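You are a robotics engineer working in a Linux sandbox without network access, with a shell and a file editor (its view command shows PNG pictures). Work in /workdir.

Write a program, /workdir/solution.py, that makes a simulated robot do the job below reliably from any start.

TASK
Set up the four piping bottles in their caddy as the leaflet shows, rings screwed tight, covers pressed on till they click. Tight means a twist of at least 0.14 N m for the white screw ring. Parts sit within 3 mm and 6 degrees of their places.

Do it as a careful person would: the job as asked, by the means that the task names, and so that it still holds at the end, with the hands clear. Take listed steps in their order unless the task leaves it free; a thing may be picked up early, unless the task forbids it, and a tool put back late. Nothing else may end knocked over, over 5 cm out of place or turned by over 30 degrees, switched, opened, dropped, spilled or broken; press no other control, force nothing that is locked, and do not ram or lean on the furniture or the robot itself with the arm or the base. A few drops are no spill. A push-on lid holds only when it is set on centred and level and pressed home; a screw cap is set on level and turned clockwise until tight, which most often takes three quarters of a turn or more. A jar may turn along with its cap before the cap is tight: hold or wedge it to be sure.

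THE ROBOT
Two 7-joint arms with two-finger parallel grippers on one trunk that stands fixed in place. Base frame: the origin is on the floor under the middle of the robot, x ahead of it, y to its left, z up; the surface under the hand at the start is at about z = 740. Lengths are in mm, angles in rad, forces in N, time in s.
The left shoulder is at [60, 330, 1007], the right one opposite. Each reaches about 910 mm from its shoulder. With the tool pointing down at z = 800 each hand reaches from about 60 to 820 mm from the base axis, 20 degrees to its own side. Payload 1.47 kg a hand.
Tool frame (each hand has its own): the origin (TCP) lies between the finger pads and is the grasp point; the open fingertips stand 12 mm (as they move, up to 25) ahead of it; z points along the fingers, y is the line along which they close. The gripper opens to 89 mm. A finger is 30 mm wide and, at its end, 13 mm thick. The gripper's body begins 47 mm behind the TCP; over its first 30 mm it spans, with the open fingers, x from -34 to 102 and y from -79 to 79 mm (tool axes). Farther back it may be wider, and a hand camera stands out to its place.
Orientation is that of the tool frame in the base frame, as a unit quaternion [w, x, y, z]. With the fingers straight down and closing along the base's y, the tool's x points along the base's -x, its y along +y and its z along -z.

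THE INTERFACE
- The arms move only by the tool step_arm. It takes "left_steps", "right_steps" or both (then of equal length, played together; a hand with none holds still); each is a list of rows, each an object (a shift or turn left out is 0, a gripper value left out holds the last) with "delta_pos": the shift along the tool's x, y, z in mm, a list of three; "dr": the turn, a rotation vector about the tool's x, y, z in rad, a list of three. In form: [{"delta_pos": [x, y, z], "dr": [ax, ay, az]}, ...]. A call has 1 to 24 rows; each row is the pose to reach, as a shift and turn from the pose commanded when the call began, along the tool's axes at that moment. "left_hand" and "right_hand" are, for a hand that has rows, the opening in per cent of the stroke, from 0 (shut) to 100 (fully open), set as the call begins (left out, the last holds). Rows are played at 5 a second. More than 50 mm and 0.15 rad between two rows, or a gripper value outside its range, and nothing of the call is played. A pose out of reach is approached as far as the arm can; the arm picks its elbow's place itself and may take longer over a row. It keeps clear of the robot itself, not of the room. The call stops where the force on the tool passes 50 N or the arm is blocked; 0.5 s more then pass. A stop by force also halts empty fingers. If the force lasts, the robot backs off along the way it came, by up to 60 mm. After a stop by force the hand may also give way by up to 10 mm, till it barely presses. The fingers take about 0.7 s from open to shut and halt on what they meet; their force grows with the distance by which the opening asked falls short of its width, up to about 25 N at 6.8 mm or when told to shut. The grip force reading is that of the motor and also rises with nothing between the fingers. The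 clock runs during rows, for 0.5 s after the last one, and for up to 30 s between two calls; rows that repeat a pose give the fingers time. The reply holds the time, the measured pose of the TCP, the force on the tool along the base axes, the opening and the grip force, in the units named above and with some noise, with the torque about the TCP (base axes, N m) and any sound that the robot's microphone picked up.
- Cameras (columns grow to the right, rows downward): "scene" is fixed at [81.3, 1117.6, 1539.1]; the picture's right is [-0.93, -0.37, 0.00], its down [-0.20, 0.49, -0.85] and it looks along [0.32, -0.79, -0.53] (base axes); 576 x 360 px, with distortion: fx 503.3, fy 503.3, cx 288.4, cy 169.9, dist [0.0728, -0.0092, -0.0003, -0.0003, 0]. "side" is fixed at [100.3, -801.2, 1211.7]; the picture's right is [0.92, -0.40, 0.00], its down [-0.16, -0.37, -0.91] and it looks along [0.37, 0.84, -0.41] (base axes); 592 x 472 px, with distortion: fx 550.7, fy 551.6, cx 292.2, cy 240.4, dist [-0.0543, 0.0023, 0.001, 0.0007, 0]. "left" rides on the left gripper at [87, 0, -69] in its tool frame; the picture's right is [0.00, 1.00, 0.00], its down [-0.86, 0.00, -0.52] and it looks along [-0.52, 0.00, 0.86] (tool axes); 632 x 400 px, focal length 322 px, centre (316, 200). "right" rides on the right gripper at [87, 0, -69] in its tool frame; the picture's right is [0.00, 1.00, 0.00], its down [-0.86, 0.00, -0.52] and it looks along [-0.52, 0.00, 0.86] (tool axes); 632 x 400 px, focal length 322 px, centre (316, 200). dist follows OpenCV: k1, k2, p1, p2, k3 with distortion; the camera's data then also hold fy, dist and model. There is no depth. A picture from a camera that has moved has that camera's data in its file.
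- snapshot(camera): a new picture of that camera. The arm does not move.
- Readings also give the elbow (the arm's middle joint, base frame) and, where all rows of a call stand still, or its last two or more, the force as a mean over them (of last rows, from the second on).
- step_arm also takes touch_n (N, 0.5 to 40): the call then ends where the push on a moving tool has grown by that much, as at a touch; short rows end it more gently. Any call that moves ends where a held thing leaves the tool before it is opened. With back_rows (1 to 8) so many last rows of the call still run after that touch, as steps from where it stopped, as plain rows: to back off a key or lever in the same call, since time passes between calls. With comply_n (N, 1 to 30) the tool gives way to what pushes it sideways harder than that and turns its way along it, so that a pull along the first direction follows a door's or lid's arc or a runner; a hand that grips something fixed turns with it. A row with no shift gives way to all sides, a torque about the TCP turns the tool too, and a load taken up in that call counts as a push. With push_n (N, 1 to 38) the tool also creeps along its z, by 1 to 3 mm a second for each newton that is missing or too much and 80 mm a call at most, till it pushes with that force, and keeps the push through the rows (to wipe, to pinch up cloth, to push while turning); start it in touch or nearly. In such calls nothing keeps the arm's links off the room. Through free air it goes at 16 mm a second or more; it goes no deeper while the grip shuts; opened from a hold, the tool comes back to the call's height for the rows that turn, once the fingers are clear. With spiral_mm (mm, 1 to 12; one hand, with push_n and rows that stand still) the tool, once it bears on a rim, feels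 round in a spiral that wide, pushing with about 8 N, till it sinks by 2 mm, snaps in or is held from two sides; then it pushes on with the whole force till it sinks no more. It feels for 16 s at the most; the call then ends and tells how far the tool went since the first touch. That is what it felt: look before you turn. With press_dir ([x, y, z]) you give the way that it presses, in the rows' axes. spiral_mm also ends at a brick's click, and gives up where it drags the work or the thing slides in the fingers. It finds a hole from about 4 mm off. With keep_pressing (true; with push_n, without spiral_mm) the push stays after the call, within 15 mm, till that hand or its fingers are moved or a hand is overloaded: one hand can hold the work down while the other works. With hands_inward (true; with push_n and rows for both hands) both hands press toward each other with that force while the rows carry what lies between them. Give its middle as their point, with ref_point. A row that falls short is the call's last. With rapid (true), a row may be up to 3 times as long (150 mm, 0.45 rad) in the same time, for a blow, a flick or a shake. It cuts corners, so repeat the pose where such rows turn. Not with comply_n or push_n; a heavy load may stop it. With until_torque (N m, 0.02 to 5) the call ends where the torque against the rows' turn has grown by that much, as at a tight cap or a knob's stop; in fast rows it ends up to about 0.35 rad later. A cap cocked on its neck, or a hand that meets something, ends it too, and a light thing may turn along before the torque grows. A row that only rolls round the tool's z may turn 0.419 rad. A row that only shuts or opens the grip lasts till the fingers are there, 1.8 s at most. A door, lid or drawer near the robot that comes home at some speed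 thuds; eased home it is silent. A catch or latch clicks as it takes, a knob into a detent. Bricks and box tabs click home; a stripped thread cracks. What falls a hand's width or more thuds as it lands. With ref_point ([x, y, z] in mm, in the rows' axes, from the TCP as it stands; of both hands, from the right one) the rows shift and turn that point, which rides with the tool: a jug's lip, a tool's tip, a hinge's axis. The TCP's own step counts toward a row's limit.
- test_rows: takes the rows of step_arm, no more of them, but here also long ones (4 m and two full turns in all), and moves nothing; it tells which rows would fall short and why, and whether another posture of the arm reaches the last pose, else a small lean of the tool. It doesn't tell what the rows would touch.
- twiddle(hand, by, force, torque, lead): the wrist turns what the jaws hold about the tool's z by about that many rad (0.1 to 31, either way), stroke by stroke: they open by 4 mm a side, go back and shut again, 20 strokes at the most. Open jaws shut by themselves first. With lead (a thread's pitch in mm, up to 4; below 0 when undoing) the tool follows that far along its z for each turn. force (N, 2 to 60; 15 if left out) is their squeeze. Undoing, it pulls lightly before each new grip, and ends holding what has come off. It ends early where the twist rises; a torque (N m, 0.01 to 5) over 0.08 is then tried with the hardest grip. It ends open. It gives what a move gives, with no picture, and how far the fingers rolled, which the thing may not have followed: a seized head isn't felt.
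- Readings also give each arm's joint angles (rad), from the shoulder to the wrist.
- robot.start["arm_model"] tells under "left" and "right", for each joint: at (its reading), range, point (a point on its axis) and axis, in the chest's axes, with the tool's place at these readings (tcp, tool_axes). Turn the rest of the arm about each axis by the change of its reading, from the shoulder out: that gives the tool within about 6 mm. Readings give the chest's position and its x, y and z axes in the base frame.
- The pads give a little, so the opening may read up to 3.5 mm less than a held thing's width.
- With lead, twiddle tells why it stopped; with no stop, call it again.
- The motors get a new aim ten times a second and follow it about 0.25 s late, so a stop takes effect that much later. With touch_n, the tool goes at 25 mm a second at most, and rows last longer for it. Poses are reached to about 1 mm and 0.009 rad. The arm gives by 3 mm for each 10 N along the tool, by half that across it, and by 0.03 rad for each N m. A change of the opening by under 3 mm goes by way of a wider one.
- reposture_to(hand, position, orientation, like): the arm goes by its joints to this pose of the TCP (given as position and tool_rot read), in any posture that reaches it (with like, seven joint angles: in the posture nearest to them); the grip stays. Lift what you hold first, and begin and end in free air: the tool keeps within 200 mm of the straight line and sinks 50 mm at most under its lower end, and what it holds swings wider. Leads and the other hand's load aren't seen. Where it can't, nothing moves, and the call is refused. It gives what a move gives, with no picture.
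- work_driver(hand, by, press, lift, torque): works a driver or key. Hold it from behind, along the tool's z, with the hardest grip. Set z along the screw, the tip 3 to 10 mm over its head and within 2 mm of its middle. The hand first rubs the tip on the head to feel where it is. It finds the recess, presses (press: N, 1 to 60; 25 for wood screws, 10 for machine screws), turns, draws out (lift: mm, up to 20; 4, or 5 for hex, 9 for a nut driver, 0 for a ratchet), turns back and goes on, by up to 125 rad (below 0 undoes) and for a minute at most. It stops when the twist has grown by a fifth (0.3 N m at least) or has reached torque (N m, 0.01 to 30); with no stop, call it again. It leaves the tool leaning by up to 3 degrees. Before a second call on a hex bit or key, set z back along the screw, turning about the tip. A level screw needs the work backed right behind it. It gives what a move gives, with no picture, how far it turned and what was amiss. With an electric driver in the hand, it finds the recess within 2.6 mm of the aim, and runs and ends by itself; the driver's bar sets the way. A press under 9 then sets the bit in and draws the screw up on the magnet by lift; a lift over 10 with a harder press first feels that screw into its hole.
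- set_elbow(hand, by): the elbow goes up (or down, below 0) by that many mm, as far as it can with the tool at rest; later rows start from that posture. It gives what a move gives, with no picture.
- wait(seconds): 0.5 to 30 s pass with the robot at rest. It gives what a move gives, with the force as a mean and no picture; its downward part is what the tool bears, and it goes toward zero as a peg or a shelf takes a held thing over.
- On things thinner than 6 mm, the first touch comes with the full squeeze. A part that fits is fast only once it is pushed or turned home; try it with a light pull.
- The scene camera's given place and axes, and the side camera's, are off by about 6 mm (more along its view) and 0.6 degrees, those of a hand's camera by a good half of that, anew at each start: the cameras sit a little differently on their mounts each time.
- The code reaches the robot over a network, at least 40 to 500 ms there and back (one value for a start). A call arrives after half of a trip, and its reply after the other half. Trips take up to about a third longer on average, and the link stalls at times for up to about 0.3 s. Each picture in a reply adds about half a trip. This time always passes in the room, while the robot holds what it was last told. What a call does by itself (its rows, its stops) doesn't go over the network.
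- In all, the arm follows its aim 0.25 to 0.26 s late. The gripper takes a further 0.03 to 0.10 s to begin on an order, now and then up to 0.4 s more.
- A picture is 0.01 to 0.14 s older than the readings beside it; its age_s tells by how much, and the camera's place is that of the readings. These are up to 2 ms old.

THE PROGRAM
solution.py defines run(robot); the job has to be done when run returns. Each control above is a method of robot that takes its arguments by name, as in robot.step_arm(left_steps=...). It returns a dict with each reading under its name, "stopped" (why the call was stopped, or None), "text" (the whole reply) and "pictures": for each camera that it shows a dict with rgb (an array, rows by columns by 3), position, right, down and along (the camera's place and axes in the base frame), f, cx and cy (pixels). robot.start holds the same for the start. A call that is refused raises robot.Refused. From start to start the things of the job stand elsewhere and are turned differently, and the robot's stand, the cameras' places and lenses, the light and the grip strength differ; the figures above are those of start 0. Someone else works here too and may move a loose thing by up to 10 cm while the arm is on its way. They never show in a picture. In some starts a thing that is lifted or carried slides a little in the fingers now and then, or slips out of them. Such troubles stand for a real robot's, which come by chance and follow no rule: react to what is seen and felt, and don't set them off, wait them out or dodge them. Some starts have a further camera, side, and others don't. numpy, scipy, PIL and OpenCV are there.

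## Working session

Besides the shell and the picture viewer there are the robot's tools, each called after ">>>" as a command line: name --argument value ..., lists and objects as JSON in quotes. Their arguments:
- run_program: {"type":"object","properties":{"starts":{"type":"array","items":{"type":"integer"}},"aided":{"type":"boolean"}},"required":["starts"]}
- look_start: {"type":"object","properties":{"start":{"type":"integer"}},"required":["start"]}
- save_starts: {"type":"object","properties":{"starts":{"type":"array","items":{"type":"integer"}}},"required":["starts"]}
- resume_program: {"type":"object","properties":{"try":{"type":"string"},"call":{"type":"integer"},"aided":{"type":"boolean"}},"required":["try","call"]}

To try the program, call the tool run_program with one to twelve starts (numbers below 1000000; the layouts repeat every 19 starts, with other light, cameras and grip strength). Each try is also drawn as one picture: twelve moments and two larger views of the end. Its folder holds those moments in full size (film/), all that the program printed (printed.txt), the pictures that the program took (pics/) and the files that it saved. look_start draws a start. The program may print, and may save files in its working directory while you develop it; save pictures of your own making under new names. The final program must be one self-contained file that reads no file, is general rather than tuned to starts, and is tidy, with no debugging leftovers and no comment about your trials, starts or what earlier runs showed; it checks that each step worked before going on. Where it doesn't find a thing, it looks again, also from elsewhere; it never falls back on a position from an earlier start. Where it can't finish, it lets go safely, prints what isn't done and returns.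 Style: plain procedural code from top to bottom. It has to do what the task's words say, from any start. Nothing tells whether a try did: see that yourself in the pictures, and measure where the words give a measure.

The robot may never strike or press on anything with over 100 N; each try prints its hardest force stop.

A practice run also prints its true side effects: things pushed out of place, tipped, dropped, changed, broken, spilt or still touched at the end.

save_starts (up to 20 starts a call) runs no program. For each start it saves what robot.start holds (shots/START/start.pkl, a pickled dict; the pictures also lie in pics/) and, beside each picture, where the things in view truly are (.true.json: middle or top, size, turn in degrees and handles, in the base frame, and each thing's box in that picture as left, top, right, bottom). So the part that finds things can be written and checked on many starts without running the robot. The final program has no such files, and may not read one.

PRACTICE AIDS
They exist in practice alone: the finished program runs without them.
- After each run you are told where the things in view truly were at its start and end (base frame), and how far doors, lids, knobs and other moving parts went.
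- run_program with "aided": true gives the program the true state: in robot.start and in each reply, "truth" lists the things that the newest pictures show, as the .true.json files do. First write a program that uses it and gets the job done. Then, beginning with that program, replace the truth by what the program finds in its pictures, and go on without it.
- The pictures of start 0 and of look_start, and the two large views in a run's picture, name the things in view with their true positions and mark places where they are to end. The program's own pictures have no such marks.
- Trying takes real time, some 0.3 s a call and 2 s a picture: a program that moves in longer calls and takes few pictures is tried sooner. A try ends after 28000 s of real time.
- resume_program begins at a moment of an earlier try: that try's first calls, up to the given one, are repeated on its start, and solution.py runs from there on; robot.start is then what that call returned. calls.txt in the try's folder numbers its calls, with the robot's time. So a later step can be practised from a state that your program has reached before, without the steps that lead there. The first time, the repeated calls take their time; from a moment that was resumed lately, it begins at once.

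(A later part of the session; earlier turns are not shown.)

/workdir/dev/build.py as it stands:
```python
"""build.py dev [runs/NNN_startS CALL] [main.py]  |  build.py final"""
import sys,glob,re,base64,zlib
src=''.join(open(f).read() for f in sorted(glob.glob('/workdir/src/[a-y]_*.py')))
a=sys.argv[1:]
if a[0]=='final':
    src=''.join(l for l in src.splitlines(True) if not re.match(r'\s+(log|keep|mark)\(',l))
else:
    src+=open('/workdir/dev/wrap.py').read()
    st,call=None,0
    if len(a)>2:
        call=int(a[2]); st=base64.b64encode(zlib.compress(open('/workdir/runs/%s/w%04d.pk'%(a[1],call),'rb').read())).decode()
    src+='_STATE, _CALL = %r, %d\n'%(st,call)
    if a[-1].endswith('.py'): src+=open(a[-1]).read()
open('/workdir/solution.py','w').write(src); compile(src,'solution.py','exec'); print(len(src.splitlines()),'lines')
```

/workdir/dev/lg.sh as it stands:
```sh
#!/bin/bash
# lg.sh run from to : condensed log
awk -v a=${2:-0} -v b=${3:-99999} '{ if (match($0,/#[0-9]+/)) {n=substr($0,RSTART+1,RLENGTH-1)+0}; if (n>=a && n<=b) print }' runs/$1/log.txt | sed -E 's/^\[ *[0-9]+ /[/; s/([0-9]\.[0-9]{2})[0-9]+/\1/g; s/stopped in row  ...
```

```bash
cd /workdir; for s in 136 131 133 135; do echo == $s; W=200 dev/lg.sh 035_start$s | grep "=====\|beside\|plan \|closed\|sweep\|swept\|harness\|seated\|put down" | cut -c1-150; done
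```

```text
== 136
[#79 p34] ===== bottle raspberry real 223 cpu 63
[#86 p37] plan (right, array([417.4, 181.1, 824.8, 278.5, 0. ]), 68.0, 44.0, False, room 20.7)
[#99 p38] closed 44.0 27.6 [-0.4 0.2 -0.1] [-0.2, -0.2, 0.4]
[#113 p41] seated bottle [ 0.7 -0.6 0.1] 0.63
[#121 p44] beside nozzle 106.56 [640.1 31.9 769.5 1.6 0. ] [640.2 38.9 739.5]
[#134 p45] closed 19.1 27.4 [ 0.2 -0.2 0.2] [0.2, -0.1, 1.2]
[#148 p46] ===== nozzle raspberry real 396 cpu 86
[#156 p49] plan (left, array([640.9, 31.8, 769.6, 90. , 0. ]), 43.5, 19.5, False, room 5.5)
[#166 p50] closed 18.8 27.9 [-0.1 -0.5 0.4] [-0.3, -1.0, -0.2]
[#180 p53] seated nozzle [-0.2 0.2 -2. ] 0.56
[#188 p56] beside ring 81.52 [641.6 155. 768.5 1.6 0. ] [641.5 148. 739.5]
[#202 p57] closed 32.4 27.2 [-0. -0.1 -0.8] [-0.9, 0.0, -1.1]
[#212 p58] ===== ring raspberry real 573 cpu 117
[#220 p61] plan (left, array([642.3, 146.4, 768.3, 90. , 0. ]), 41.5, 33.5, False, room 3.3)
[#230 p62] closed 32.1 27.9 [-0.5 -1.2 0.2] [0.2, 0.3, -0.9]
[#245 p65] seated ring [ 0.1 -0.2 -1. ] 0.54
[#245 p65] ===== tighten raspberry real 648 cpu 125
[#271 p70] beside cover 107.15 [460.1 32.8 775.5 4.7 0. ] [460.2 39.8 739.5]
[#282 p71] closed 24.6 28.3 [-0. -0.1 0.1] [-0.4, -0.5, 0.5]
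[#294 p72] ===== cover raspberry real 893 cpu 134
[#303 p75] plan (left, array([459.7, 31.8, 774.8, 90. , 0. ]), 48.0, 24.0, False, room 7.7)
[#313 p76] closed 24.1 27.4 [0.1 0.5 0.5] [1.3, 0.2, 0.2]
[#315 p76] ===== cover raspberry real 982 cpu 163
[#323 p79] plan (left, array([460.1, 5.5, 770.6, 89.1, -25.8]), 48.0, 24.0, False, room 25.8)
[#337 p80] closed 23.5 27.9 [-0.4 -0.2 0.3] [-0.9, 0.3, 0.7]
[#340 p81] put down [ 516.1 -66.2 774. -119.5 64.5] [ 1.5 1.5 -1. 0.9 -0. 1.5 2. ]
[#347 p81] ===== cover raspberry real 1062 cpu 174
[#356 p84] plan (left, array([525.1, -51.1, 775.2, 15. , 0. ]), 48.0, 24.0, False, room 30.0)
[#367 p85] closed 24.2 27.7 [ 0.3 0.5 -0.6] [-0.5, 0.2, 1.0]
[#381 p88] seated cover [-0.1 -0.1 -0.2] 0.71
[#381 p88] ===== press raspberry real 1129 cpu 183
[#389 p89] ===== end real 1144 cpu 183
== 131
[#82 p34] ===== bottle toffee real 214 cpu 49
[#88 p37] plan (left, array([656.4, 117.5, 825.7, 29.6, 0. ]), 68.0, 44.0, False, room 30.0)
[#98 p38] closed 44.4 27.9 [ 0. -0.1 0.1] [-0.4, -0.6, 0.0]
[#113 p41] seated bottle [0.9 0.5 0.1] 0.52
[#121 p44] beside nozzle 103.50 [ 487. -146.1 769.8 6.3 0. ] [ 494. -145.9 739.8]
[#133 p45] closed 18.6 27.6 [0.1 0.1 0.2] [0.4, 0.2, -0.5]
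[#143 p46] ===== nozzle toffee real 376 cpu 68
[#151 p49] plan (left, array([ 486.9, -145.3, 769.2, 0. , 0. ]), 43.5, 19.5, False, room 5.0)
[#162 p50] closed 18.3 27.4 [-0.6 -0.7 0.3] [-0.7, -0.1, -0.3]
[#176 p53] seated nozzle [ 0.1 -0.2 -1.1] 0.64
 if level: _beside(robot, kind, flavour)
 File "solution.py", line 1788, in _beside
== 133
[#77 p34] ===== bottle raspberry real 223 cpu 62
[#83 p37] plan (left, array([642.3, 140.3, 825.4, 66.3, 0. ]), 68.0, 44.0, False, room 30.0)
[#98 p38] closed 44.0 28.2 [-0.5 0.1 0.5] [-0.3, -0.3, -0.7]
[#113 p41] seated bottle [0.2 0.3 0.1] 0.51
[#121 p44] beside nozzle 103.17 [347.9 222.4 769.7 6.3 0. ] [354.9 222.2 739.7]
[#133 p45] closed 19.0 27.8 [ 0.2 0.4 -0.8] [-1.0, 0.3, -0.7]
[#143 p46] ===== nozzle raspberry real 390 cpu 86
[#151 p49] plan (right, array([347.2, 222.4, 769.5, -0. , 0. ]), 43.5, 19.5, False, room 5.8)
[#162 p50] closed 18.7 27.7 [ 0.3 0.4 -0. ] [1.1, 0.0, 0.2]
[#175 p53] seated nozzle [-0. 0.5 -0.5] 0.61
[#182 p56] beside ring 79.98 [465.9 -0.4 768.7 6.3 0. ] [458.9 -0.3 739.7]
[#192 p57] closed 33.2 28.0 [ 0.1 -0.2 0.1] [0.6, -0.3, 0.0]
[#204 p58] ===== ring raspberry real 578 cpu 128
[#212 p61] plan (left, array([464.2, 0.4, 768.7, -0. , 0. ]), 57.5, 33.5, False, room 8.9)
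[#219 p62] ===== ring raspberry real 651 cpu 159
[#227 p65] plan (right, array([460.3, 0.8, 768. , -0. , 8.6]), 47.5, 33.5, False, room 3.4)
[#245 p66] closed 33.1 28.0 [ 0.2 -0.2 0.1] [0.9, -0.2, 0.1]
[#258 p69] seated ring [-0. -0.1 -0.2] 0.35
[#258 p69] ===== tighten raspberry real 738 cpu 174
[#281 p74] beside cover 96.53 [346.6 222.4 775.7 6.3 0. ] [353.6 222.2 739.7]
[#294 p75] closed 24.3 27.7 [ 0.1 0.5 -0.2] [-0.9, -0.9, 0.8]
[#305 p76] ===== cover raspberry real 989 cpu 189
[#314 p79] plan (right, array([345.5, 223. , 775.5, 0. , 0. ]), 48.0, 24.0, False, room 7.5)
[#325 p80] closed 24.2 27.7 [-0.2 0.1 -0.2] [0.3, -0.7, 0.7]
[#337 p83] seated cover [-0.1 0.1 1.3] 0.74
[#337 p83] ===== press raspberry real 1075 cpu 210
[#346 p84] ===== end real 1091 cpu 210
== 135
[#75 p34] ===== bottle raspberry real 215 cpu 49
[#81 p37] plan (left, array([630.3, 10.2, 825.4, 4.5, 0. ]), 68.0, 44.0, False, room 29.3)
[#92 p38] closed 44.2 27.9 [ 0.2 0.2 -0.1] [-0.3, -0.5, -0.7]
[#105 p41] seated bottle [ 0.7 -0.2 0. ] 0.56
[#113 p44] beside nozzle 107.50 [384.6 71.3 769.8 0.1 0. ] [391.6 71.7 739.8]
[#125 p45] closed 18.7 28.2 [ 0.2 0.2 -0.1] [-0.4, 0.4, -0.7]
[#135 p46] ===== nozzle raspberry real 374 cpu 65
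[#145 p49] plan (right, array([383.8, 72.4, 770.1, 0. , 0. ]), 43.5, 19.5, False, room 5.0)
[#155 p50] closed 18.5 28.3 [0. 0.5 0.2] [-0.1, -1.0, -0.5]
[#168 p53] seated nozzle [ 0.2 0.4 -0.2] 0.64
[#175 p56] beside ring 79.54 [378.9 71. 768.8 0.1 0. ] [385.9 71.4 739.8]
[#189 p57] closed 33.8 28.0 [0.3 0.4 0.2] [-0.1, 0.4, -1.1]
[#199 p58] ===== ring raspberry real 561 cpu 103
[#209 p61] plan (right, array([384.4, 71.4, 769. , 0. , 0. ]), 57.5, 33.5, False, room 3.9)
[#222 p62] closed 32.6 28.3 [-0.1 0.1 0.2] [-0.5, 0.1, -0.4]
[#235 p65] seated ring [-0. -0.1 -0.8] 0.51
[#235 p65] ===== tighten raspberry real 644 cpu 115
[#254 p70] beside cover 96.31 [383.3 71.3 775.8 0.1 0. ] [390.3 71.7 739.8]
[#265 p71] closed 24.1 27.9 [-0.3 -0.3 0.4] [0.2, 0.7, 0.2]
[#275 p72] ===== cover raspberry real 883 cpu 130
[#284 p75] plan (right, array([384.4, 70.6, 776.2, -0. , 0. ]), 48.0, 24.0, False, room 4.3)
[#299 p76] closed 24.4 27.8 [-0.5 0.4 0.2] [0.0, -0.9, -0.2]
[#313 p79] seated cover [-0.2 -0.2 0.4] 0.75
[#313 p79] ===== press raspberry real 1000 cpu 159
[#321 p80] ===== end real 1019 cpu 160
```

```bash
cd /workdir; python3 dev/build.py final; python3 /tmp/chk.py; awk 'length>120' solution.py | head; grep -n "log(\|keep(\|mark(\|_tb\|pickle\|open(" solution.py | head; cp solution.py dev/final_candidate_2.py; diff dev/final_candidate_1.py solution.py | head -150; du -sh runs; df -h /workdir | tail -1; free -m | head -2
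```

```text
1671 lines
unused top ['run']
undefined flavour
depth_points unused {'score'}
long lines []
70:# Colours as log(red / green), log(blue / green) and log brightness, all against the table's.
539:    small = cv2.resize(np.log(grey + 20), None, fx=0.5, fy=0.5, interpolation=cv2.INTER_AREA)
579:        logs = np.log(pixels[(pixels.max(1) < 245) & (pixels.min(1) > 50)])
596:            colours.append(np.log((np.median(sample(view["image"], pixels), 0) + 5) / world["grey"][view["hand"]]))
968a969,973
> def misses(part, spots):
>     """How many of the spots tried before lie at this part."""
>     return sum(np.linalg.norm((middle(part) - spot[:3])[:2]) < 35 for spot in spots)
> 
> 
974,976d978
<     def misses(part, spots):
<         return sum(np.linalg.norm((middle(part) - spot[:3])[:2]) < 35 for spot in spots)
< 
1061a1064,1067
> def hand_skin(pose, gap):
>     return pose[:3] + hand_points(round(gap)) @ tool_axes(pose).T
> 
> 
1064,1065c1070
<     points = pose[:3] + hand_points(round(gap)) @ tool_axes(pose).T
<     return min(30.0, tree.query(points, distance_upper_bound=30)[0].min())
---
>     return min(30.0, tree.query(hand_skin(pose, gap), distance_upper_bound=30)[0].min())
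1069c1074
<     return pose[2] + (hand_points(round(gap)) @ tool_axes(pose)[2]).min()
---
>     return hand_skin(pose, gap)[:, 2].min()
1085a1091,1092
>     if room < 12 and near_to(world["caddy"], hand_skin(raised(pose, slack), gap), 1.5).any():
>         return np.inf
1130,1131c1137,1141
< def grips_for(part):
<     """The ways to close the fingers on a part: the pose, the width held, and how much higher would still do."""
---
> def grips_for(part, offsets=(0,)):
>     """The ways to close the fingers on a part: the pose, the width held, and how much higher would still do.
> 
>     A standing part is held at these offsets from the middle of the pads.
>     """
1145,1146c1155,1156
<         ways = [(point, heading(part) + yaw, WIDTH[kind], 3)
<                 for yaw in np.arange(0, 2 * np.pi, np.pi / (2 if kind == "bottle" else 12))]
---
>         yaws = heading(part) + np.arange(0, 2 * np.pi, np.pi / (2 if kind == "bottle" else 12))
>         ways = [(point + turn(UP * yaw)[:, 0] * offset, yaw, WIDTH[kind], 3) for yaw in yaws for offset in offsets]
1162,1163c1172,1173
< def plan_pick(part, flavour, failed, cramped=False):
<     """The best way to take a part, or None; poses like the failed ones are avoided.
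---
> def pick_plans(part, flavour, failed, offsets, cramped):
>     """The ways to take a part, each with its cost; poses like the failed ones cost more.
1169c1179
<     for hand, (pose, width, slack) in itertools.product(SIDE, grips_for(part)):
---
>     for hand, (pose, width, slack) in itertools.product(SIDE, grips_for(part, offsets)):
1185,1187c1195,1204
<     if plans or cramped:
<         return min(plans, key=lambda plan: plan["cost"], default=None)
<     return plan_pick(part, flavour, failed, True)
---
>     return plans
> 
> 
> def plan_pick(part, flavour, failed):
>     """The best way to take a part: plainly, else after making room, else with the pads' edges; or None."""
>     for offsets, cramped in (((0,), False), ((0,), True), ((-7, 7), False)):
>         plans = pick_plans(part, flavour, failed, offsets, cramped)
>         if plans:
>             return min(plans, key=lambda plan: plan["cost"])
>     return None
1508,1509c1525,1529
<     """Picks a part up the best way; returns the hand and the grip, or None twice with the try noted as failed."""
<     plan = plan_pick(part, flavour, failed)
---
>     """Picks a part up the best way; returns the hand and the grip, or None twice with the try noted as failed.
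> 
>     A part that offers no grip, or has foiled three, is pushed into the open for the next try.
>     """
>     plan = plan_pick(part, flavour, failed) if misses(part, failed) != 3 else None
11G	runs
/dev/vda        252G   13G   70G  15% /
               total        used        free      shared  buff/cache   available
Mem:            3987         405        3451          13         399        3581
```

>>> run_program --starts '[143,144,145,146,147,148,149,150,151,152,153,154]'

```text
start 143: the program ran to its end; ended at 1882 s after 689 calls; force stops 0; side effects: none; picture: runs/036_start143/film.png
truly, at the start (base frame, mm): bottle caddy middle [421.0, -57.0, 761.0], turned -97.0 degrees; toffee bottle middle [634.0, 119.0, 798.0], turned -31.0 degrees; steel star nozzle middle [805.0, -324.0, 756.0], turned -16.0 degrees; chocolate bottle middle [638.0, 37.0, 798.0], turned 22.0 degrees; steel star nozzle middle [743.0, -244.0, 756.0], turned 77.0 degrees; raspberry bottle middle [542.0, 310.0, 798.0], turned -150.0 degrees; steel star nozzle middle [496.0, -484.0, 756.0], turned -85.0 degrees; pistachio bottle middle [690.0, -52.0, 798.0], turned -172.0 degrees; steel star nozzle middle [598.0, -392.0, 760.0], turned 172.0 degrees; white screw ring middle [612.0, -261.0, 753.0], turned 77.0 degrees; orange tip cover middle [711.0, -191.0, 757.0], turned -162.0 degrees; white screw ring middle [518.0, -107.0, 749.0], turned 50.0 degrees; brown tip cover middle [663.0, -111.0, 757.0], turned 19.0 degrees; white screw ring middle [598.0, -68.0, 749.0], turned 112.0 degrees; pink tip cover middle [752.0, -368.0, 757.0], turned 39.0 degrees; white screw ring middle [387.0, -266.0, 749.0], turned -66.0 degrees
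truly, at the end (base frame, mm): bottle caddy middle [421.0, -57.0, 761.0], turned -97.0 degrees; toffee bottle middle [435.0, 55.0, 806.0], turned -97.0 degrees; steel star nozzle middle [435.0, 55.0, 870.0], turned 130.0 degrees; chocolate bottle middle [426.0, -20.0, 806.0], turned 84.0 degrees; steel star nozzle middle [426.0, -20.0, 870.0], turned 129.0 degrees; raspberry bottle middle [416.0, -94.0, 806.0], turned -96.0 degrees; steel star nozzle middle [407.0, -168.0, 870.0], turned -28.0 degrees; pistachio bottle middle [407.0, -168.0, 806.0], turned -96.0 degrees; steel star nozzle middle [416.0, -93.0, 870.0], turned -146.0 degrees; white screw ring middle [416.0, -94.0, 849.0], turned -89.0 degrees; orange tip cover middle [435.0, 55.0, 875.0], turned -120.0 degrees; white screw ring middle [426.0, -20.0, 849.0], turned 59.0 degrees; brown tip cover middle [426.0, -20.0, 875.0], turned 68.0 degrees; white screw ring middle [435.0, 55.0, 849.0], turned -100.0 degrees; pink tip cover middle [416.0, -94.0, 875.0], turned 94.0 degrees; white screw ring middle [407.0, -168.0, 849.0], turned 41.0 degrees
All four bottles are set up.

start 144: the program ran to its end; ended at 1841 s after 703 calls; force stops 0; side effects: none; picture: runs/036_start144/film.png
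truly, at the start (base frame, mm): bottle caddy middle [305.0, 30.0, 761.0], turned -87.0 degrees; toffee bottle middle [484.0, -6.0, 798.0], turned -37.0 degrees; steel star nozzle middle [481.0, -78.0, 756.0], turned 5.0 degrees; chocolate bottle middle [495.0, 212.0, 798.0], turned 107.0 degrees; steel star nozzle middle [619.0, 41.0, 756.0], turned -5.0 degrees; raspberry bottle middle [578.0, 286.0, 798.0], turned 92.0 degrees; steel star nozzle middle [512.0, 56.0, 756.0], turned -150.0 degrees; pistachio bottle middle [404.0, 260.0, 798.0], turned 168.0 degrees; steel star nozzle middle [554.0, -121.0, 756.0], turned -121.0 degrees; white screw ring middle [610.0, -20.0, 749.0], turned -55.0 degrees; orange tip cover middle [521.0, -278.0, 761.0], turned 62.0 degrees; white screw ring middle [333.0, -209.0, 753.0], turned -113.0 degrees; brown tip cover middle [404.0, -132.0, 757.0], turned -124.0 degrees; white screw ring middle [395.0, -345.0, 753.0], turned 144.0 degrees; pink tip cover middle [565.0, -439.0, 757.0], turned 166.0 degrees; white screw ring middle [320.0, -437.0, 749.0], turned 173.0 degrees
truly, at the end (base frame, mm): bottle caddy middle [305.0, 30.0, 761.0], turned -87.0 degrees; toffee bottle middle [300.0, 142.0, 806.0], turned 3.0 degrees; steel star nozzle middle [306.0, -8.0, 870.0], turned -7.0 degrees; chocolate bottle middle [303.0, 67.0, 806.0], turned -177.0 degrees; steel star nozzle middle [302.0, 67.0, 870.0], turned -79.0 degrees; raspberry bottle middle [307.0, -8.0, 806.0], turned 93.0 degrees; steel star nozzle middle [300.0, 142.0, 870.0], turned -132.0 degrees; pistachio bottle middle [311.0, -83.0, 806.0], turned -176.0 degrees; steel star nozzle middle [311.0, -82.0, 870.0], turned 170.0 degrees; white screw ring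 middle [300.0, 142.0, 849.0], turned 119.0 degrees; orange tip cover middle [300.0, 142.0, 875.0], turned 78.0 degrees; white screw ring middle [303.0, 67.0, 849.0], turned 62.0 degrees; brown tip cover middle [303.0, 67.0, 875.0], turned -150.0 degrees; white screw ring middle [307.0, -8.0, 849.0], turned 63.0 degrees; pink tip cover middle [307.0, -8.0, 875.0], turned -86.0 degrees; white screw ring middle [311.0, -83.0, 849.0], turned -27.0 degrees
All four bottles are set up.

start 145: the program ran to its end; ended at 2385 s after 867 calls; force stops 0; side effects: none; picture: runs/036_start145/film.png
truly, at the start (base frame, mm): bottle caddy middle [400.0, 75.0, 761.0], turned -90.0 degrees; toffee bottle middle [657.0, 283.0, 798.0], turned 68.0 degrees; steel star nozzle middle [661.0, 109.0, 756.0], turned 58.0 degrees; chocolate bottle middle [504.0, 312.0, 798.0], turned -51.0 degrees; steel star nozzle middle [764.0, -242.0, 756.0], turned -66.0 degrees; raspberry bottle middle [537.0, 136.0, 798.0], turned 64.0 degrees; steel star nozzle middle [532.0, -99.0, 748.0], turned 6.0 degrees; pistachio bottle middle [569.0, 218.0, 798.0], turned -158.0 degrees; steel star nozzle middle [473.0, 92.0, 756.0], turned -18.0 degrees; white screw ring middle [379.0, -278.0, 753.0], turned 22.0 degrees; orange tip cover middle [585.0, -76.0, 757.0], turned -127.0 degrees; white screw ring middle [504.0, 1.0, 749.0], turned -12.0 degrees; brown tip cover middle [430.0, -171.0, 761.0], turned 30.0 degrees; white screw ring middle [325.0, 1.0, 749.0], turned 42.0 degrees; pink tip cover middle [475.0, -379.0, 757.0], turned -120.0 degrees; white screw ring middle [479.0, -68.0, 749.0], turned 21.0 degrees
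truly, at the end (base frame, mm): bottle caddy middle [400.0, 75.0, 761.0], turned -90.0 degrees; toffee bottle middle [400.0, 187.0, 806.0], turned 0.0 degrees; steel star nozzle middle [399.0, 187.0, 870.0], turned 40.0 degrees; chocolate bottle middle [400.0, 113.0, 806.0], turned 0.0 degrees; steel star nozzle middle [401.0, -37.0, 870.0], turned -55.0 degrees; raspberry bottle middle [400.0, 37.0, 806.0], turned 91.0 degrees; steel star nozzle middle [400.0, 37.0, 870.0], turned -50.0 degrees; pistachio bottle middle [400.0, -37.0, 806.0], turned -89.0 degrees; steel star nozzle middle [399.0, 113.0, 870.0], turned 59.0 degrees; white screw ring middle [400.0, -37.0, 849.0], turned 165.0 degrees; orange tip cover middle [400.0, 187.0, 875.0], turned -169.0 degrees; white screw ring middle [400.0, 187.0, 849.0], turned -94.0 degrees; brown tip cover middle [400.0, 113.0, 875.0], turned 1.0 degrees; white screw ring middle [400.0, 113.0, 849.0], turned -118.0 degrees; pink tip cover middle [400.0, 37.0, 875.0], turned -40.0 degrees; white screw ring middle [400.0, 37.0, 849.0], turned 61.0 degrees
All four bottles are set up.

start 146: the program ran to its end; ended at 1939 s after 750 calls; force stops 0; side effects: none; picture: runs/036_start146/film.png
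truly, at the start (base frame, mm): bottle caddy middle [423.0, 93.0, 761.0], turned -86.0 degrees; toffee bottle middle [646.0, 138.0, 798.0], turned 93.0 degrees; steel star nozzle middle [588.0, -21.0, 748.0], turned -6.0 degrees; chocolate bottle middle [577.0, 126.0, 798.0], turned 156.0 degrees; steel star nozzle middle [695.0, 4.0, 756.0], turned -166.0 degrees; raspberry bottle middle [536.0, 20.0, 798.0], turned 80.0 degrees; steel star nozzle middle [677.0, 54.0, 756.0], turned -176.0 degrees; pistachio bottle middle [498.0, 453.0, 798.0], turned 87.0 degrees; steel star nozzle middle [627.0, -20.0, 756.0], turned -79.0 degrees; white screw ring middle [491.0, -363.0, 749.0], turned 178.0 degrees; orange tip cover middle [427.0, -371.0, 757.0], turned -170.0 degrees; white screw ring middle [709.0, -171.0, 749.0], turned -99.0 degrees; brown tip cover middle [380.0, -121.0, 757.0], turned 15.0 degrees; white screw ring middle [711.0, -284.0, 749.0], turned -177.0 degrees; pink tip cover middle [383.0, -246.0, 757.0], turned 44.0 degrees; white screw ring middle [514.0, -45.0, 749.0], turned 89.0 degrees
truly, at the end (base frame, mm): bottle caddy middle [423.0, 93.0, 761.0], turned -86.0 degrees; toffee bottle middle [414.0, 206.0, 806.0], turned 5.0 degrees; steel star nozzle middle [432.0, -19.0, 870.0], turned -80.0 degrees; chocolate bottle middle [421.0, 131.0, 806.0], turned 5.0 degrees; steel star nozzle middle [420.0, 131.0, 870.0], turned -131.0 degrees; raspberry bottle middle [427.0, 56.0, 806.0], turned 4.0 degrees; steel star nozzle middle [414.0, 206.0, 870.0], turned 112.0 degrees; pistachio bottle middle [432.0, -19.0, 806.0], turned 93.0 degrees; steel star nozzle middle [426.0, 56.0, 870.0], turned -47.0 degrees; white screw ring middle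 [432.0, -19.0, 849.0], turned 27.0 degrees; orange tip cover middle [414.0, 206.0, 875.0], turned -57.0 degrees; white screw ring middle [421.0, 131.0, 849.0], turned 16.0 degrees; brown tip cover middle [421.0, 131.0, 875.0], turned 76.0 degrees; white screw ring middle [427.0, 56.0, 849.0], turned 88.0 degrees; pink tip cover middle [427.0, 56.0, 875.0], turned 88.0 degrees; white screw ring middle [414.0, 206.0, 849.0], turned 100.0 degrees
All four bottles are set up.

start 147: the program ran to its end; ended at 2010 s after 689 calls; force stops 0; side effects: none; picture: runs/036_start147/film.png
truly, at the start (base frame, mm): bottle caddy middle [271.0, 96.0, 761.0], turned -92.0 degrees; toffee bottle middle [547.0, 225.0, 798.0], turned 102.0 degrees; steel star nozzle middle [393.0, -41.0, 756.0], turned 176.0 degrees; chocolate bottle middle [423.0, 256.0, 798.0], turned 52.0 degrees; steel star nozzle middle [572.0, -324.0, 756.0], turned -103.0 degrees; raspberry bottle middle [346.0, 410.0, 798.0], turned -76.0 degrees; steel star nozzle middle [452.0, -364.0, 753.0], turned -11.0 degrees; pistachio bottle middle [558.0, 305.0, 798.0], turned -79.0 degrees; steel star nozzle middle [420.0, -316.0, 760.0], turned 169.0 degrees; white screw ring middle [342.0, -97.0, 749.0], turned 149.0 degrees; orange tip cover middle [240.0, -421.0, 757.0], turned -70.0 degrees; white screw ring middle [204.0, -228.0, 749.0], turned 122.0 degrees; brown tip cover middle [296.0, -444.0, 757.0], turned 48.0 degrees; white screw ring middle [464.0, 54.0, 749.0], turned 40.0 degrees; pink tip cover middle [492.0, -6.0, 757.0], turned -8.0 degrees; white screw ring middle [247.0, -143.0, 749.0], turned 96.0 degrees
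truly, at the end (base frame, mm): bottle caddy middle [271.0, 96.0, 761.0], turned -92.0 degrees; toffee bottle middle [275.0, 209.0, 806.0], turned -1.0 degrees; steel star nozzle middle [275.0, 209.0, 870.0], turned 159.0 degrees; chocolate bottle middle [272.0, 133.0, 806.0], turned 88.0 degrees; steel star nozzle middle [269.0, 58.0, 870.0], turned 77.0 degrees; raspberry bottle middle [269.0, 58.0, 806.0], turned -92.0 degrees; steel star nozzle middle [266.0, -16.0, 870.0], turned -32.0 degrees; pistachio bottle middle [266.0, -16.0, 806.0], turned -92.0 degrees; steel star nozzle middle [272.0, 133.0, 870.0], turned -133.0 degrees; white screw ring middle [272.0, 133.0, 849.0], turned -43.0 degrees; orange tip cover middle [275.0, 209.0, 875.0], turned -30.0 degrees; white screw ring middle [266.0, -16.0, 849.0], turned -132.0 degrees; brown tip cover middle [272.0, 133.0, 875.0], turned 132.0 degrees; white screw ring middle [275.0, 209.0, 849.0], turned -122.0 degrees; pink tip cover middle [269.0, 58.0, 875.0], turned 22.0 degrees; white screw ring middle [269.0, 58.0, 849.0], turned -82.0 degrees
All four bottles are set up.

start 148: the program ran to its end; ended at 1983 s after 682 calls; force stops 0; side effects: none; picture: runs/036_start148/film.png
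truly, at the start (base frame, mm): bottle caddy middle [469.0, 65.0, 761.0], turned 78.0 degrees; toffee bottle middle [591.0, 69.0, 798.0], turned 151.0 degrees; steel star nozzle middle [588.0, -174.0, 756.0], turned -153.0 degrees; chocolate bottle middle [675.0, 51.0, 798.0], turned 66.0 degrees; steel star nozzle middle [385.0, -131.0, 756.0], turned -129.0 degrees; raspberry bottle middle [659.0, 169.0, 798.0], turned -83.0 degrees; steel star nozzle middle [495.0, -149.0, 756.0], turned -45.0 degrees; pistachio bottle middle [494.0, 296.0, 798.0], turned -78.0 degrees; steel star nozzle middle [797.0, -217.0, 756.0], turned 11.0 degrees; white screw ring middle [621.0, -64.0, 749.0], turned 33.0 degrees; orange tip cover middle [639.0, -485.0, 757.0], turned 146.0 degrees; white screw ring middle [380.0, -453.0, 749.0], turned -23.0 degrees; brown tip cover middle [493.0, -480.0, 757.0], turned 53.0 degrees; white screw ring middle [351.0, -229.0, 749.0], turned -9.0 degrees; pink tip cover middle [464.0, -314.0, 761.0], turned -177.0 degrees; white screw ring middle [712.0, -125.0, 749.0], turned -172.0 degrees
truly, at the end (base frame, mm): bottle caddy middle [469.0, 65.0, 761.0], turned 78.0 degrees; toffee bottle middle [445.0, -45.0, 806.0], turned 169.0 degrees; steel star nozzle middle [461.0, 29.0, 870.0], turned -119.0 degrees; chocolate bottle middle [461.0, 29.0, 806.0], turned -12.0 degrees; steel star nozzle middle [492.0, 175.0, 870.0], turned -128.0 degrees; raspberry bottle middle [477.0, 102.0, 806.0], turned -10.0 degrees; steel star nozzle middle [476.0, 102.0, 870.0], turned -42.0 degrees; pistachio bottle middle [493.0, 176.0, 806.0], turned -11.0 degrees; steel star nozzle middle [445.0, -45.0, 870.0], turned 16.0 degrees; white screw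 ring middle [493.0, 176.0, 849.0], turned -168.0 degrees; orange tip cover middle [445.0, -45.0, 875.0], turned -137.0 degrees; white screw ring middle [445.0, -45.0, 849.0], turned -115.0 degrees; brown tip cover middle [461.0, 29.0, 875.0], turned 129.0 degrees; white screw ring middle [461.0, 29.0, 849.0], turned 178.0 degrees; pink tip cover middle [477.0, 102.0, 875.0], turned -126.0 degrees; white screw ring middle [477.0, 102.0, 849.0], turned -34.0 degrees
All four bottles are set up.

start 149: the program ran to its end; ended at 2139 s after 804 calls; force stops 0; side effects: none; picture: runs/036_start149/film.png
truly, at the start (base frame, mm): bottle caddy middle [345.0, 18.0, 761.0], turned -94.0 degrees; toffee bottle middle [482.0, -66.0, 798.0], turned -83.0 degrees; steel star nozzle middle [493.0, -438.0, 756.0], turned -89.0 degrees; chocolate bottle middle [642.0, 261.0, 798.0], turned -32.0 degrees; steel star nozzle middle [284.0, -371.0, 756.0], turned 42.0 degrees; raspberry bottle middle [584.0, 375.0, 798.0], turned -111.0 degrees; steel star nozzle middle [332.0, -446.0, 756.0], turned -116.0 degrees; pistachio bottle middle [297.0, 279.0, 798.0], turned 98.0 degrees; steel star nozzle middle [257.0, -261.0, 756.0], turned -79.0 degrees; white screw ring middle [470.0, -209.0, 753.0], turned 1.0 degrees; orange tip cover middle [265.0, -195.0, 757.0], turned -14.0 degrees; white screw ring middle [472.0, -130.0, 749.0], turned -133.0 degrees; brown tip cover middle [499.0, 36.0, 757.0], turned 174.0 degrees; white screw ring middle [623.0, 63.0, 749.0], turned -65.0 degrees; pink tip cover middle [698.0, -286.0, 757.0], turned 64.0 degrees; white screw ring middle [623.0, -243.0, 749.0], turned 107.0 degrees
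truly, at the end (base frame, mm): bottle caddy middle [345.0, 18.0, 761.0], turned -94.0 degrees; toffee bottle middle [353.0, 129.0, 806.0], turned -94.0 degrees; steel star nozzle middle [342.0, -20.0, 870.0], turned -2.0 degrees; chocolate bottle middle [347.0, 54.0, 806.0], turned -94.0 degrees; steel star nozzle middle [347.0, 54.0, 870.0], turned 68.0 degrees; raspberry bottle middle [342.0, -20.0, 806.0], turned -93.0 degrees; steel star nozzle middle [336.0, -94.0, 870.0], turned -36.0 degrees; pistachio bottle middle [336.0, -94.0, 806.0], turned -3.0 degrees; steel star nozzle middle [353.0, 129.0, 870.0], turned -81.0 degrees; white screw ring middle [342.0, -20.0, 849.0], turned -162.0 degrees; orange tip cover middle [353.0, 129.0, 875.0], turned 8.0 degrees; white screw ring middle [347.0, 54.0, 849.0], turned -12.0 degrees; brown tip cover middle [347.0, 54.0, 875.0], turned 160.0 degrees; white screw ring middle [353.0, 129.0, 849.0], turned -146.0 degrees; pink tip cover middle [342.0, -20.0, 875.0], turned 116.0 degrees; white screw ring middle [336.0, -94.0, 849.0], turned -155.0 degrees
All four bottles are set up.

start 150: the program ran to its end; ended at 2027 s after 884 calls; force stops 0; side effects: none; picture: runs/036_start150/film.png
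truly, at the start (base frame, mm): bottle caddy middle [542.0, -35.0, 761.0], turned -89.0 degrees; toffee bottle middle [656.0, 117.0, 798.0], turned 30.0 degrees; steel star nozzle middle [557.0, -312.0, 760.0], turned -136.0 degrees; chocolate bottle middle [594.0, 228.0, 798.0], turned -163.0 degrees; steel star nozzle middle [630.0, -266.0, 760.0], turned -172.0 degrees; raspberry bottle middle [515.0, 356.0, 798.0], turned 138.0 degrees; steel star nozzle middle [492.0, -398.0, 760.0], turned 112.0 degrees; pistachio bottle middle [774.0, 107.0, 798.0], turned -155.0 degrees; steel star nozzle middle [462.0, -166.0, 756.0], turned -65.0 degrees; white screw ring middle [633.0, -371.0, 753.0], turned -143.0 degrees; orange tip cover middle [465.0, -68.0, 757.0], turned -54.0 degrees; white screw ring middle [550.0, -391.0, 753.0], turned -57.0 degrees; brown tip cover middle [503.0, -272.0, 761.0], turned -69.0 degrees; white screw ring middle [607.0, -483.0, 749.0], turned 136.0 degrees; pink tip cover middle [828.0, -453.0, 757.0], turned -57.0 degrees; white screw ring middle [745.0, -96.0, 749.0], turned 137.0 degrees
truly, at the end (base frame, mm): bottle caddy middle [542.0, -35.0, 761.0], turned -89.0 degrees; toffee bottle middle [540.0, 77.0, 806.0], turned 1.0 degrees; steel star nozzle middle [544.0, -73.0, 870.0], turned -100.0 degrees; chocolate bottle middle [542.0, 3.0, 806.0], turned -89.0 degrees; steel star nozzle middle [542.0, 4.0, 870.0], turned -108.0 degrees; raspberry bottle middle [544.0, -73.0, 806.0], turned -178.0 degrees; steel star nozzle middle [545.0, -148.0, 870.0], turned 176.0 degrees; pistachio bottle middle [545.0, -148.0, 806.0], turned -179.0 degrees; steel star nozzle middle [540.0, 77.0, 870.0], turned -47.0 degrees; white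 screw ring middle [542.0, 3.0, 849.0], turned 42.0 degrees; orange tip cover middle [540.0, 77.0, 875.0], turned -51.0 degrees; white screw ring middle [544.0, -73.0, 849.0], turned 176.0 degrees; brown tip cover middle [542.0, 3.0, 875.0], turned -21.0 degrees; white screw ring middle [545.0, -148.0, 849.0], turned -41.0 degrees; pink tip cover middle [544.0, -73.0, 875.0], turned -23.0 degrees; white screw ring middle [540.0, 77.0, 849.0], turned -36.0 degrees
All four bottles are set up.

start 151: the program ran to its end; ended at 1982 s after 803 calls; force stops 0; side effects: none; picture: runs/036_start151/film.png
truly, at the start (base frame, mm): bottle caddy middle [272.0, 15.0, 761.0], turned 91.0 degrees; toffee bottle middle [392.0, 271.0, 798.0], turned -77.0 degrees; steel star nozzle middle [419.0, -12.0, 756.0], turned -5.0 degrees; chocolate bottle middle [503.0, 304.0, 798.0], turned -71.0 degrees; steel star nozzle middle [346.0, -212.0, 748.0], turned -177.0 degrees; raspberry bottle middle [434.0, 74.0, 798.0], turned -150.0 degrees; steel star nozzle middle [540.0, 125.0, 756.0], turned -112.0 degrees; pistachio bottle middle [304.0, 277.0, 798.0], turned -81.0 degrees; steel star nozzle middle [228.0, -381.0, 756.0], turned -9.0 degrees; white screw ring middle [591.0, -104.0, 749.0], turned -45.0 degrees; orange tip cover middle [596.0, -398.0, 757.0], turned -172.0 degrees; white screw ring middle [597.0, -267.0, 749.0], turned 174.0 degrees; brown tip cover middle [225.0, -185.0, 757.0], turned -90.0 degrees; white screw ring middle [253.0, -480.0, 749.0], turned 61.0 degrees; pink tip cover middle [533.0, -114.0, 757.0], turned 8.0 degrees; white screw ring middle [446.0, -115.0, 749.0], turned -152.0 degrees
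truly, at the end (base frame, mm): bottle caddy middle [272.0, 15.0, 761.0], turned 91.0 degrees; toffee bottle middle [274.0, -97.0, 806.0], turned 1.0 degrees; steel star nozzle middle [272.0, 52.0, 870.0], turned 42.0 degrees; chocolate bottle middle [273.0, -23.0, 806.0], turned -89.0 degrees; steel star nozzle middle [274.0, -23.0, 870.0], turned -60.0 degrees; raspberry bottle middle [272.0, 53.0, 806.0], turned -88.0 degrees; steel star nozzle middle [271.0, 128.0, 870.0], turned -96.0 degrees; pistachio bottle middle [270.0, 128.0, 806.0], turned -90.0 degrees; steel star nozzle middle [274.0, -97.0, 870.0], turned 150.0 degrees; white screw ring middle [270.0, 128.0, 849.0], turned 101.0 degrees; orange tip cover middle [274.0, -97.0, 875.0], turned -107.0 degrees; white screw ring middle [273.0, -23.0, 849.0], turned -23.0 degrees; brown tip cover middle [273.0, -23.0, 875.0], turned -54.0 degrees; white screw ring middle [274.0, -97.0, 849.0], turned -108.0 degrees; pink tip cover middle [272.0, 53.0, 875.0], turned 102.0 degrees; white screw ring middle [272.0, 53.0, 849.0], turned -7.0 degrees
All four bottles are set up.

start 152: the program ran to its end; ended at 1818 s after 732 calls; force stops 0; side effects: none; picture: runs/036_start152/film.png
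truly, at the start (base frame, mm): bottle caddy middle [404.0, 111.0, 761.0], turned 89.0 degrees; toffee bottle middle [638.0, -55.0, 798.0], turned -138.0 degrees; steel star nozzle middle [665.0, -273.0, 748.0], turned -171.0 degrees; chocolate bottle middle [418.0, 433.0, 798.0], turned -113.0 degrees; steel star nozzle middle [438.0, -309.0, 760.0], turned 25.0 degrees; raspberry bottle middle [642.0, 140.0, 798.0], turned 156.0 degrees; steel star nozzle middle [325.0, -17.0, 756.0], turned 9.0 degrees; pistachio bottle middle [350.0, 327.0, 798.0], turned 94.0 degrees; steel star nozzle middle [567.0, 22.0, 756.0], turned 61.0 degrees; white screw ring middle [362.0, -95.0, 749.0], turned 80.0 degrees; orange tip cover middle [439.0, -90.0, 757.0], turned -10.0 degrees; white screw ring middle [486.0, -18.0, 749.0], turned -172.0 degrees; brown tip cover middle [665.0, -188.0, 757.0], turned -26.0 degrees; white screw ring middle [447.0, -377.0, 749.0], turned -179.0 degrees; pink tip cover middle [592.0, -378.0, 757.0], turned -92.0 degrees; white screw ring middle [569.0, -77.0, 749.0], turned -115.0 degrees
truly, at the end (base frame, mm): bottle caddy middle [404.0, 111.0, 761.0], turned 89.0 degrees; toffee bottle middle [402.0, -2.0, 806.0], turned 179.0 degrees; steel star nozzle middle [401.0, -2.0, 870.0], turned -133.0 degrees; chocolate bottle middle [403.0, 73.0, 806.0], turned -92.0 degrees; steel star nozzle middle [403.0, 73.0, 870.0], turned 142.0 degrees; raspberry bottle middle [405.0, 148.0, 806.0], turned -179.0 degrees; steel star nozzle middle [405.0, 148.0, 870.0], turned 40.0 degrees; pistachio bottle middle [406.0, 223.0, 806.0], turned -1.0 degrees; steel star nozzle middle [406.0, 224.0, 870.0], turned 93.0 degrees; white screw ring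 middle [403.0, 73.0, 849.0], turned 173.0 degrees; orange tip cover middle [402.0, -2.0, 875.0], turned 18.0 degrees; white screw ring middle [406.0, 223.0, 849.0], turned -138.0 degrees; brown tip cover middle [403.0, 73.0, 875.0], turned -27.0 degrees; white screw ring middle [402.0, -2.0, 849.0], turned -41.0 degrees; pink tip cover middle [405.0, 148.0, 875.0], turned 17.0 degrees; white screw ring middle [405.0, 148.0, 849.0], turned -4.0 degrees
All four bottles are set up.

start 153: the program ran to its end; ended at 1864 s after 693 calls; force stops 0; side effects: none; picture: runs/036_start153/film.png
truly, at the start (base frame, mm): bottle caddy middle [450.0, 140.0, 761.0], turned 73.0 degrees; toffee bottle middle [454.0, -133.0, 798.0], turned -175.0 degrees; steel star nozzle middle [593.0, -203.0, 756.0], turned 86.0 degrees; chocolate bottle middle [664.0, 91.0, 798.0], turned -163.0 degrees; steel star nozzle middle [589.0, -158.0, 756.0], turned 152.0 degrees; raspberry bottle middle [589.0, -1.0, 798.0], turned 16.0 degrees; steel star nozzle middle [488.0, -295.0, 752.0], turned -57.0 degrees; pistachio bottle middle [667.0, 229.0, 798.0], turned -64.0 degrees; steel star nozzle middle [422.0, -373.0, 760.0], turned -170.0 degrees; white screw ring middle [431.0, -53.0, 749.0], turned -2.0 degrees; orange tip cover middle [564.0, -68.0, 757.0], turned -153.0 degrees; white screw ring middle [748.0, -354.0, 749.0], turned 149.0 degrees; brown tip cover middle [623.0, -74.0, 757.0], turned 162.0 degrees; white screw ring middle [469.0, -492.0, 749.0], turned 141.0 degrees; pink tip cover middle [789.0, -416.0, 757.0], turned 98.0 degrees; white screw ring middle [375.0, -138.0, 749.0], turned -103.0 degrees
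truly, at the end (base frame, mm): bottle caddy middle [450.0, 140.0, 761.0], turned 73.0 degrees; toffee bottle middle [418.0, 31.0, 806.0], turned -107.0 degrees; steel star nozzle middle [461.0, 176.0, 870.0], turned 115.0 degrees; chocolate bottle middle [439.0, 104.0, 806.0], turned -105.0 degrees; steel star nozzle middle [483.0, 247.0, 870.0], turned 135.0 degrees; raspberry bottle middle [461.0, 176.0, 806.0], turned 73.0 degrees; steel star nozzle middle [418.0, 31.0, 870.0], turned 47.0 degrees; pistachio bottle middle [483.0, 247.0, 806.0], turned -16.0 degrees; steel star nozzle middle [439.0, 104.0, 870.0], turned -122.0 degrees; white screw ring middle [483.0, 247.0, 849.0], turned 92.0 degrees; orange tip cover middle [418.0, 31.0, 875.0], turned -123.0 degrees; white screw ring middle [439.0, 104.0, 849.0], turned -55.0 degrees; brown tip cover middle [439.0, 104.0, 875.0], turned 154.0 degrees; white screw ring middle [418.0, 31.0, 849.0], turned -6.0 degrees; pink tip cover middle [461.0, 176.0, 875.0], turned 127.0 degrees; white screw ring middle [461.0, 176.0, 849.0], turned 81.0 degrees
All four bottles are set up.

start 154: the program ran to its end; ended at 1978 s after 699 calls; force stops 0; side effects: none; picture: runs/036_start154/film.png
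truly, at the start (base frame, mm): bottle caddy middle [449.0, -35.0, 761.0], turned -87.0 degrees; toffee bottle middle [547.0, -105.0, 798.0], turned 131.0 degrees; steel star nozzle middle [530.0, -328.0, 760.0], turned -156.0 degrees; chocolate bottle middle [595.0, 136.0, 798.0], turned 115.0 degrees; steel star nozzle middle [363.0, -140.0, 756.0], turned 127.0 degrees; raspberry bottle middle [630.0, 10.0, 798.0], turned 95.0 degrees; steel star nozzle middle [690.0, -65.0, 756.0], turned -153.0 degrees; pistachio bottle middle [545.0, 63.0, 798.0], turned 3.0 degrees; steel star nozzle middle [512.0, -245.0, 760.0], turned 121.0 degrees; white screw ring middle [441.0, -291.0, 753.0], turned -64.0 degrees; orange tip cover middle [632.0, -111.0, 757.0], turned -97.0 degrees; white screw ring middle [738.0, -400.0, 749.0], turned -125.0 degrees; brown tip cover middle [633.0, -60.0, 757.0], turned 97.0 degrees; white screw ring middle [521.0, -491.0, 749.0], turned -101.0 degrees; pink tip cover middle [667.0, -186.0, 757.0], turned 77.0 degrees; white screw ring middle [496.0, -403.0, 753.0], turned -94.0 degrees
truly, at the end (base frame, mm): bottle caddy middle [449.0, -35.0, 761.0], turned -87.0 degrees; toffee bottle middle [443.0, 76.0, 806.0], turned -176.0 degrees; steel star nozzle middle [456.0, -147.0, 870.0], turned -121.0 degrees; chocolate bottle middle [447.0, 2.0, 806.0], turned -175.0 degrees; steel star nozzle middle [442.0, 76.0, 870.0], turned 162.0 degrees; raspberry bottle middle [451.0, -73.0, 806.0], turned -177.0 degrees; steel star nozzle middle [448.0, 2.0, 870.0], turned -121.0 degrees; pistachio bottle middle [456.0, -148.0, 806.0], turned 5.0 degrees; steel star nozzle middle [451.0, -73.0, 870.0], turned -162.0 degrees; white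 screw ring middle [443.0, 76.0, 849.0], turned 97.0 degrees; orange tip cover middle [443.0, 76.0, 875.0], turned -36.0 degrees; white screw ring middle [447.0, 2.0, 849.0], turned -25.0 degrees; brown tip cover middle [447.0, 2.0, 875.0], turned 101.0 degrees; white screw ring middle [456.0, -148.0, 849.0], turned 72.0 degrees; pink tip cover middle [451.0, -73.0, 875.0], turned 110.0 degrees; white screw ring middle [451.0, -73.0, 849.0], turned 126.0 degrees
All four bottles are set up.
```

```bash
cd /workdir; ls runs/036_start143 runs/036_start143/film | head -40; head -c 600 runs/036_start143/calls.txt; python3 -c "
import cv2; print(cv2.imread('runs/036_start143/film.png').shape)"; cmp solution.py dev/final_candidate_2.py && echo same
```

```text
runs/036_start143:
calls.txt
film
film.png
pics
printed.txt
solution.py

runs/036_start143/film:
00_0s.png
01_38s.png
02_98s.png
03_173s.png
04_246s.png
05_384s.png
06_529s.png
07_846s.png
08_1062s.png
09_1263s.png
10_1620s.png
11_1882s.png
1 6.8 s reposture_to
2 9.0 s reposture_to
3 9.3 s snapshot
4 10.9 s reposture_to
5 11.2 s snapshot
6 13.5 s reposture_to
7 13.8 s snapshot
8 15.6 s reposture_to
9 15.9 s snapshot
10 18.4 s reposture_to
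11 18.7 s snapshot
12 20.6 s reposture_to
13 20.9 s snapshot
14 22.4 s reposture_to
15 22.8 s snapshot
16 25.1 s reposture_to
17 25.4 s snapshot
18 28.2 s reposture_to
19 28.5 s snapshot
20 32.0 s reposture_to
21 32.3 s snapshot
22 35.1 s reposture_to
23 35.4 s snapshot
24 36.9 s reposture_to
25 37.2 s snapshot
26 40.6 s reposture_to
27 43.7 s reposture_to
28 44.0 s snapshot
29 45.4 s reposture_(1000, 1280, 3)
same
```

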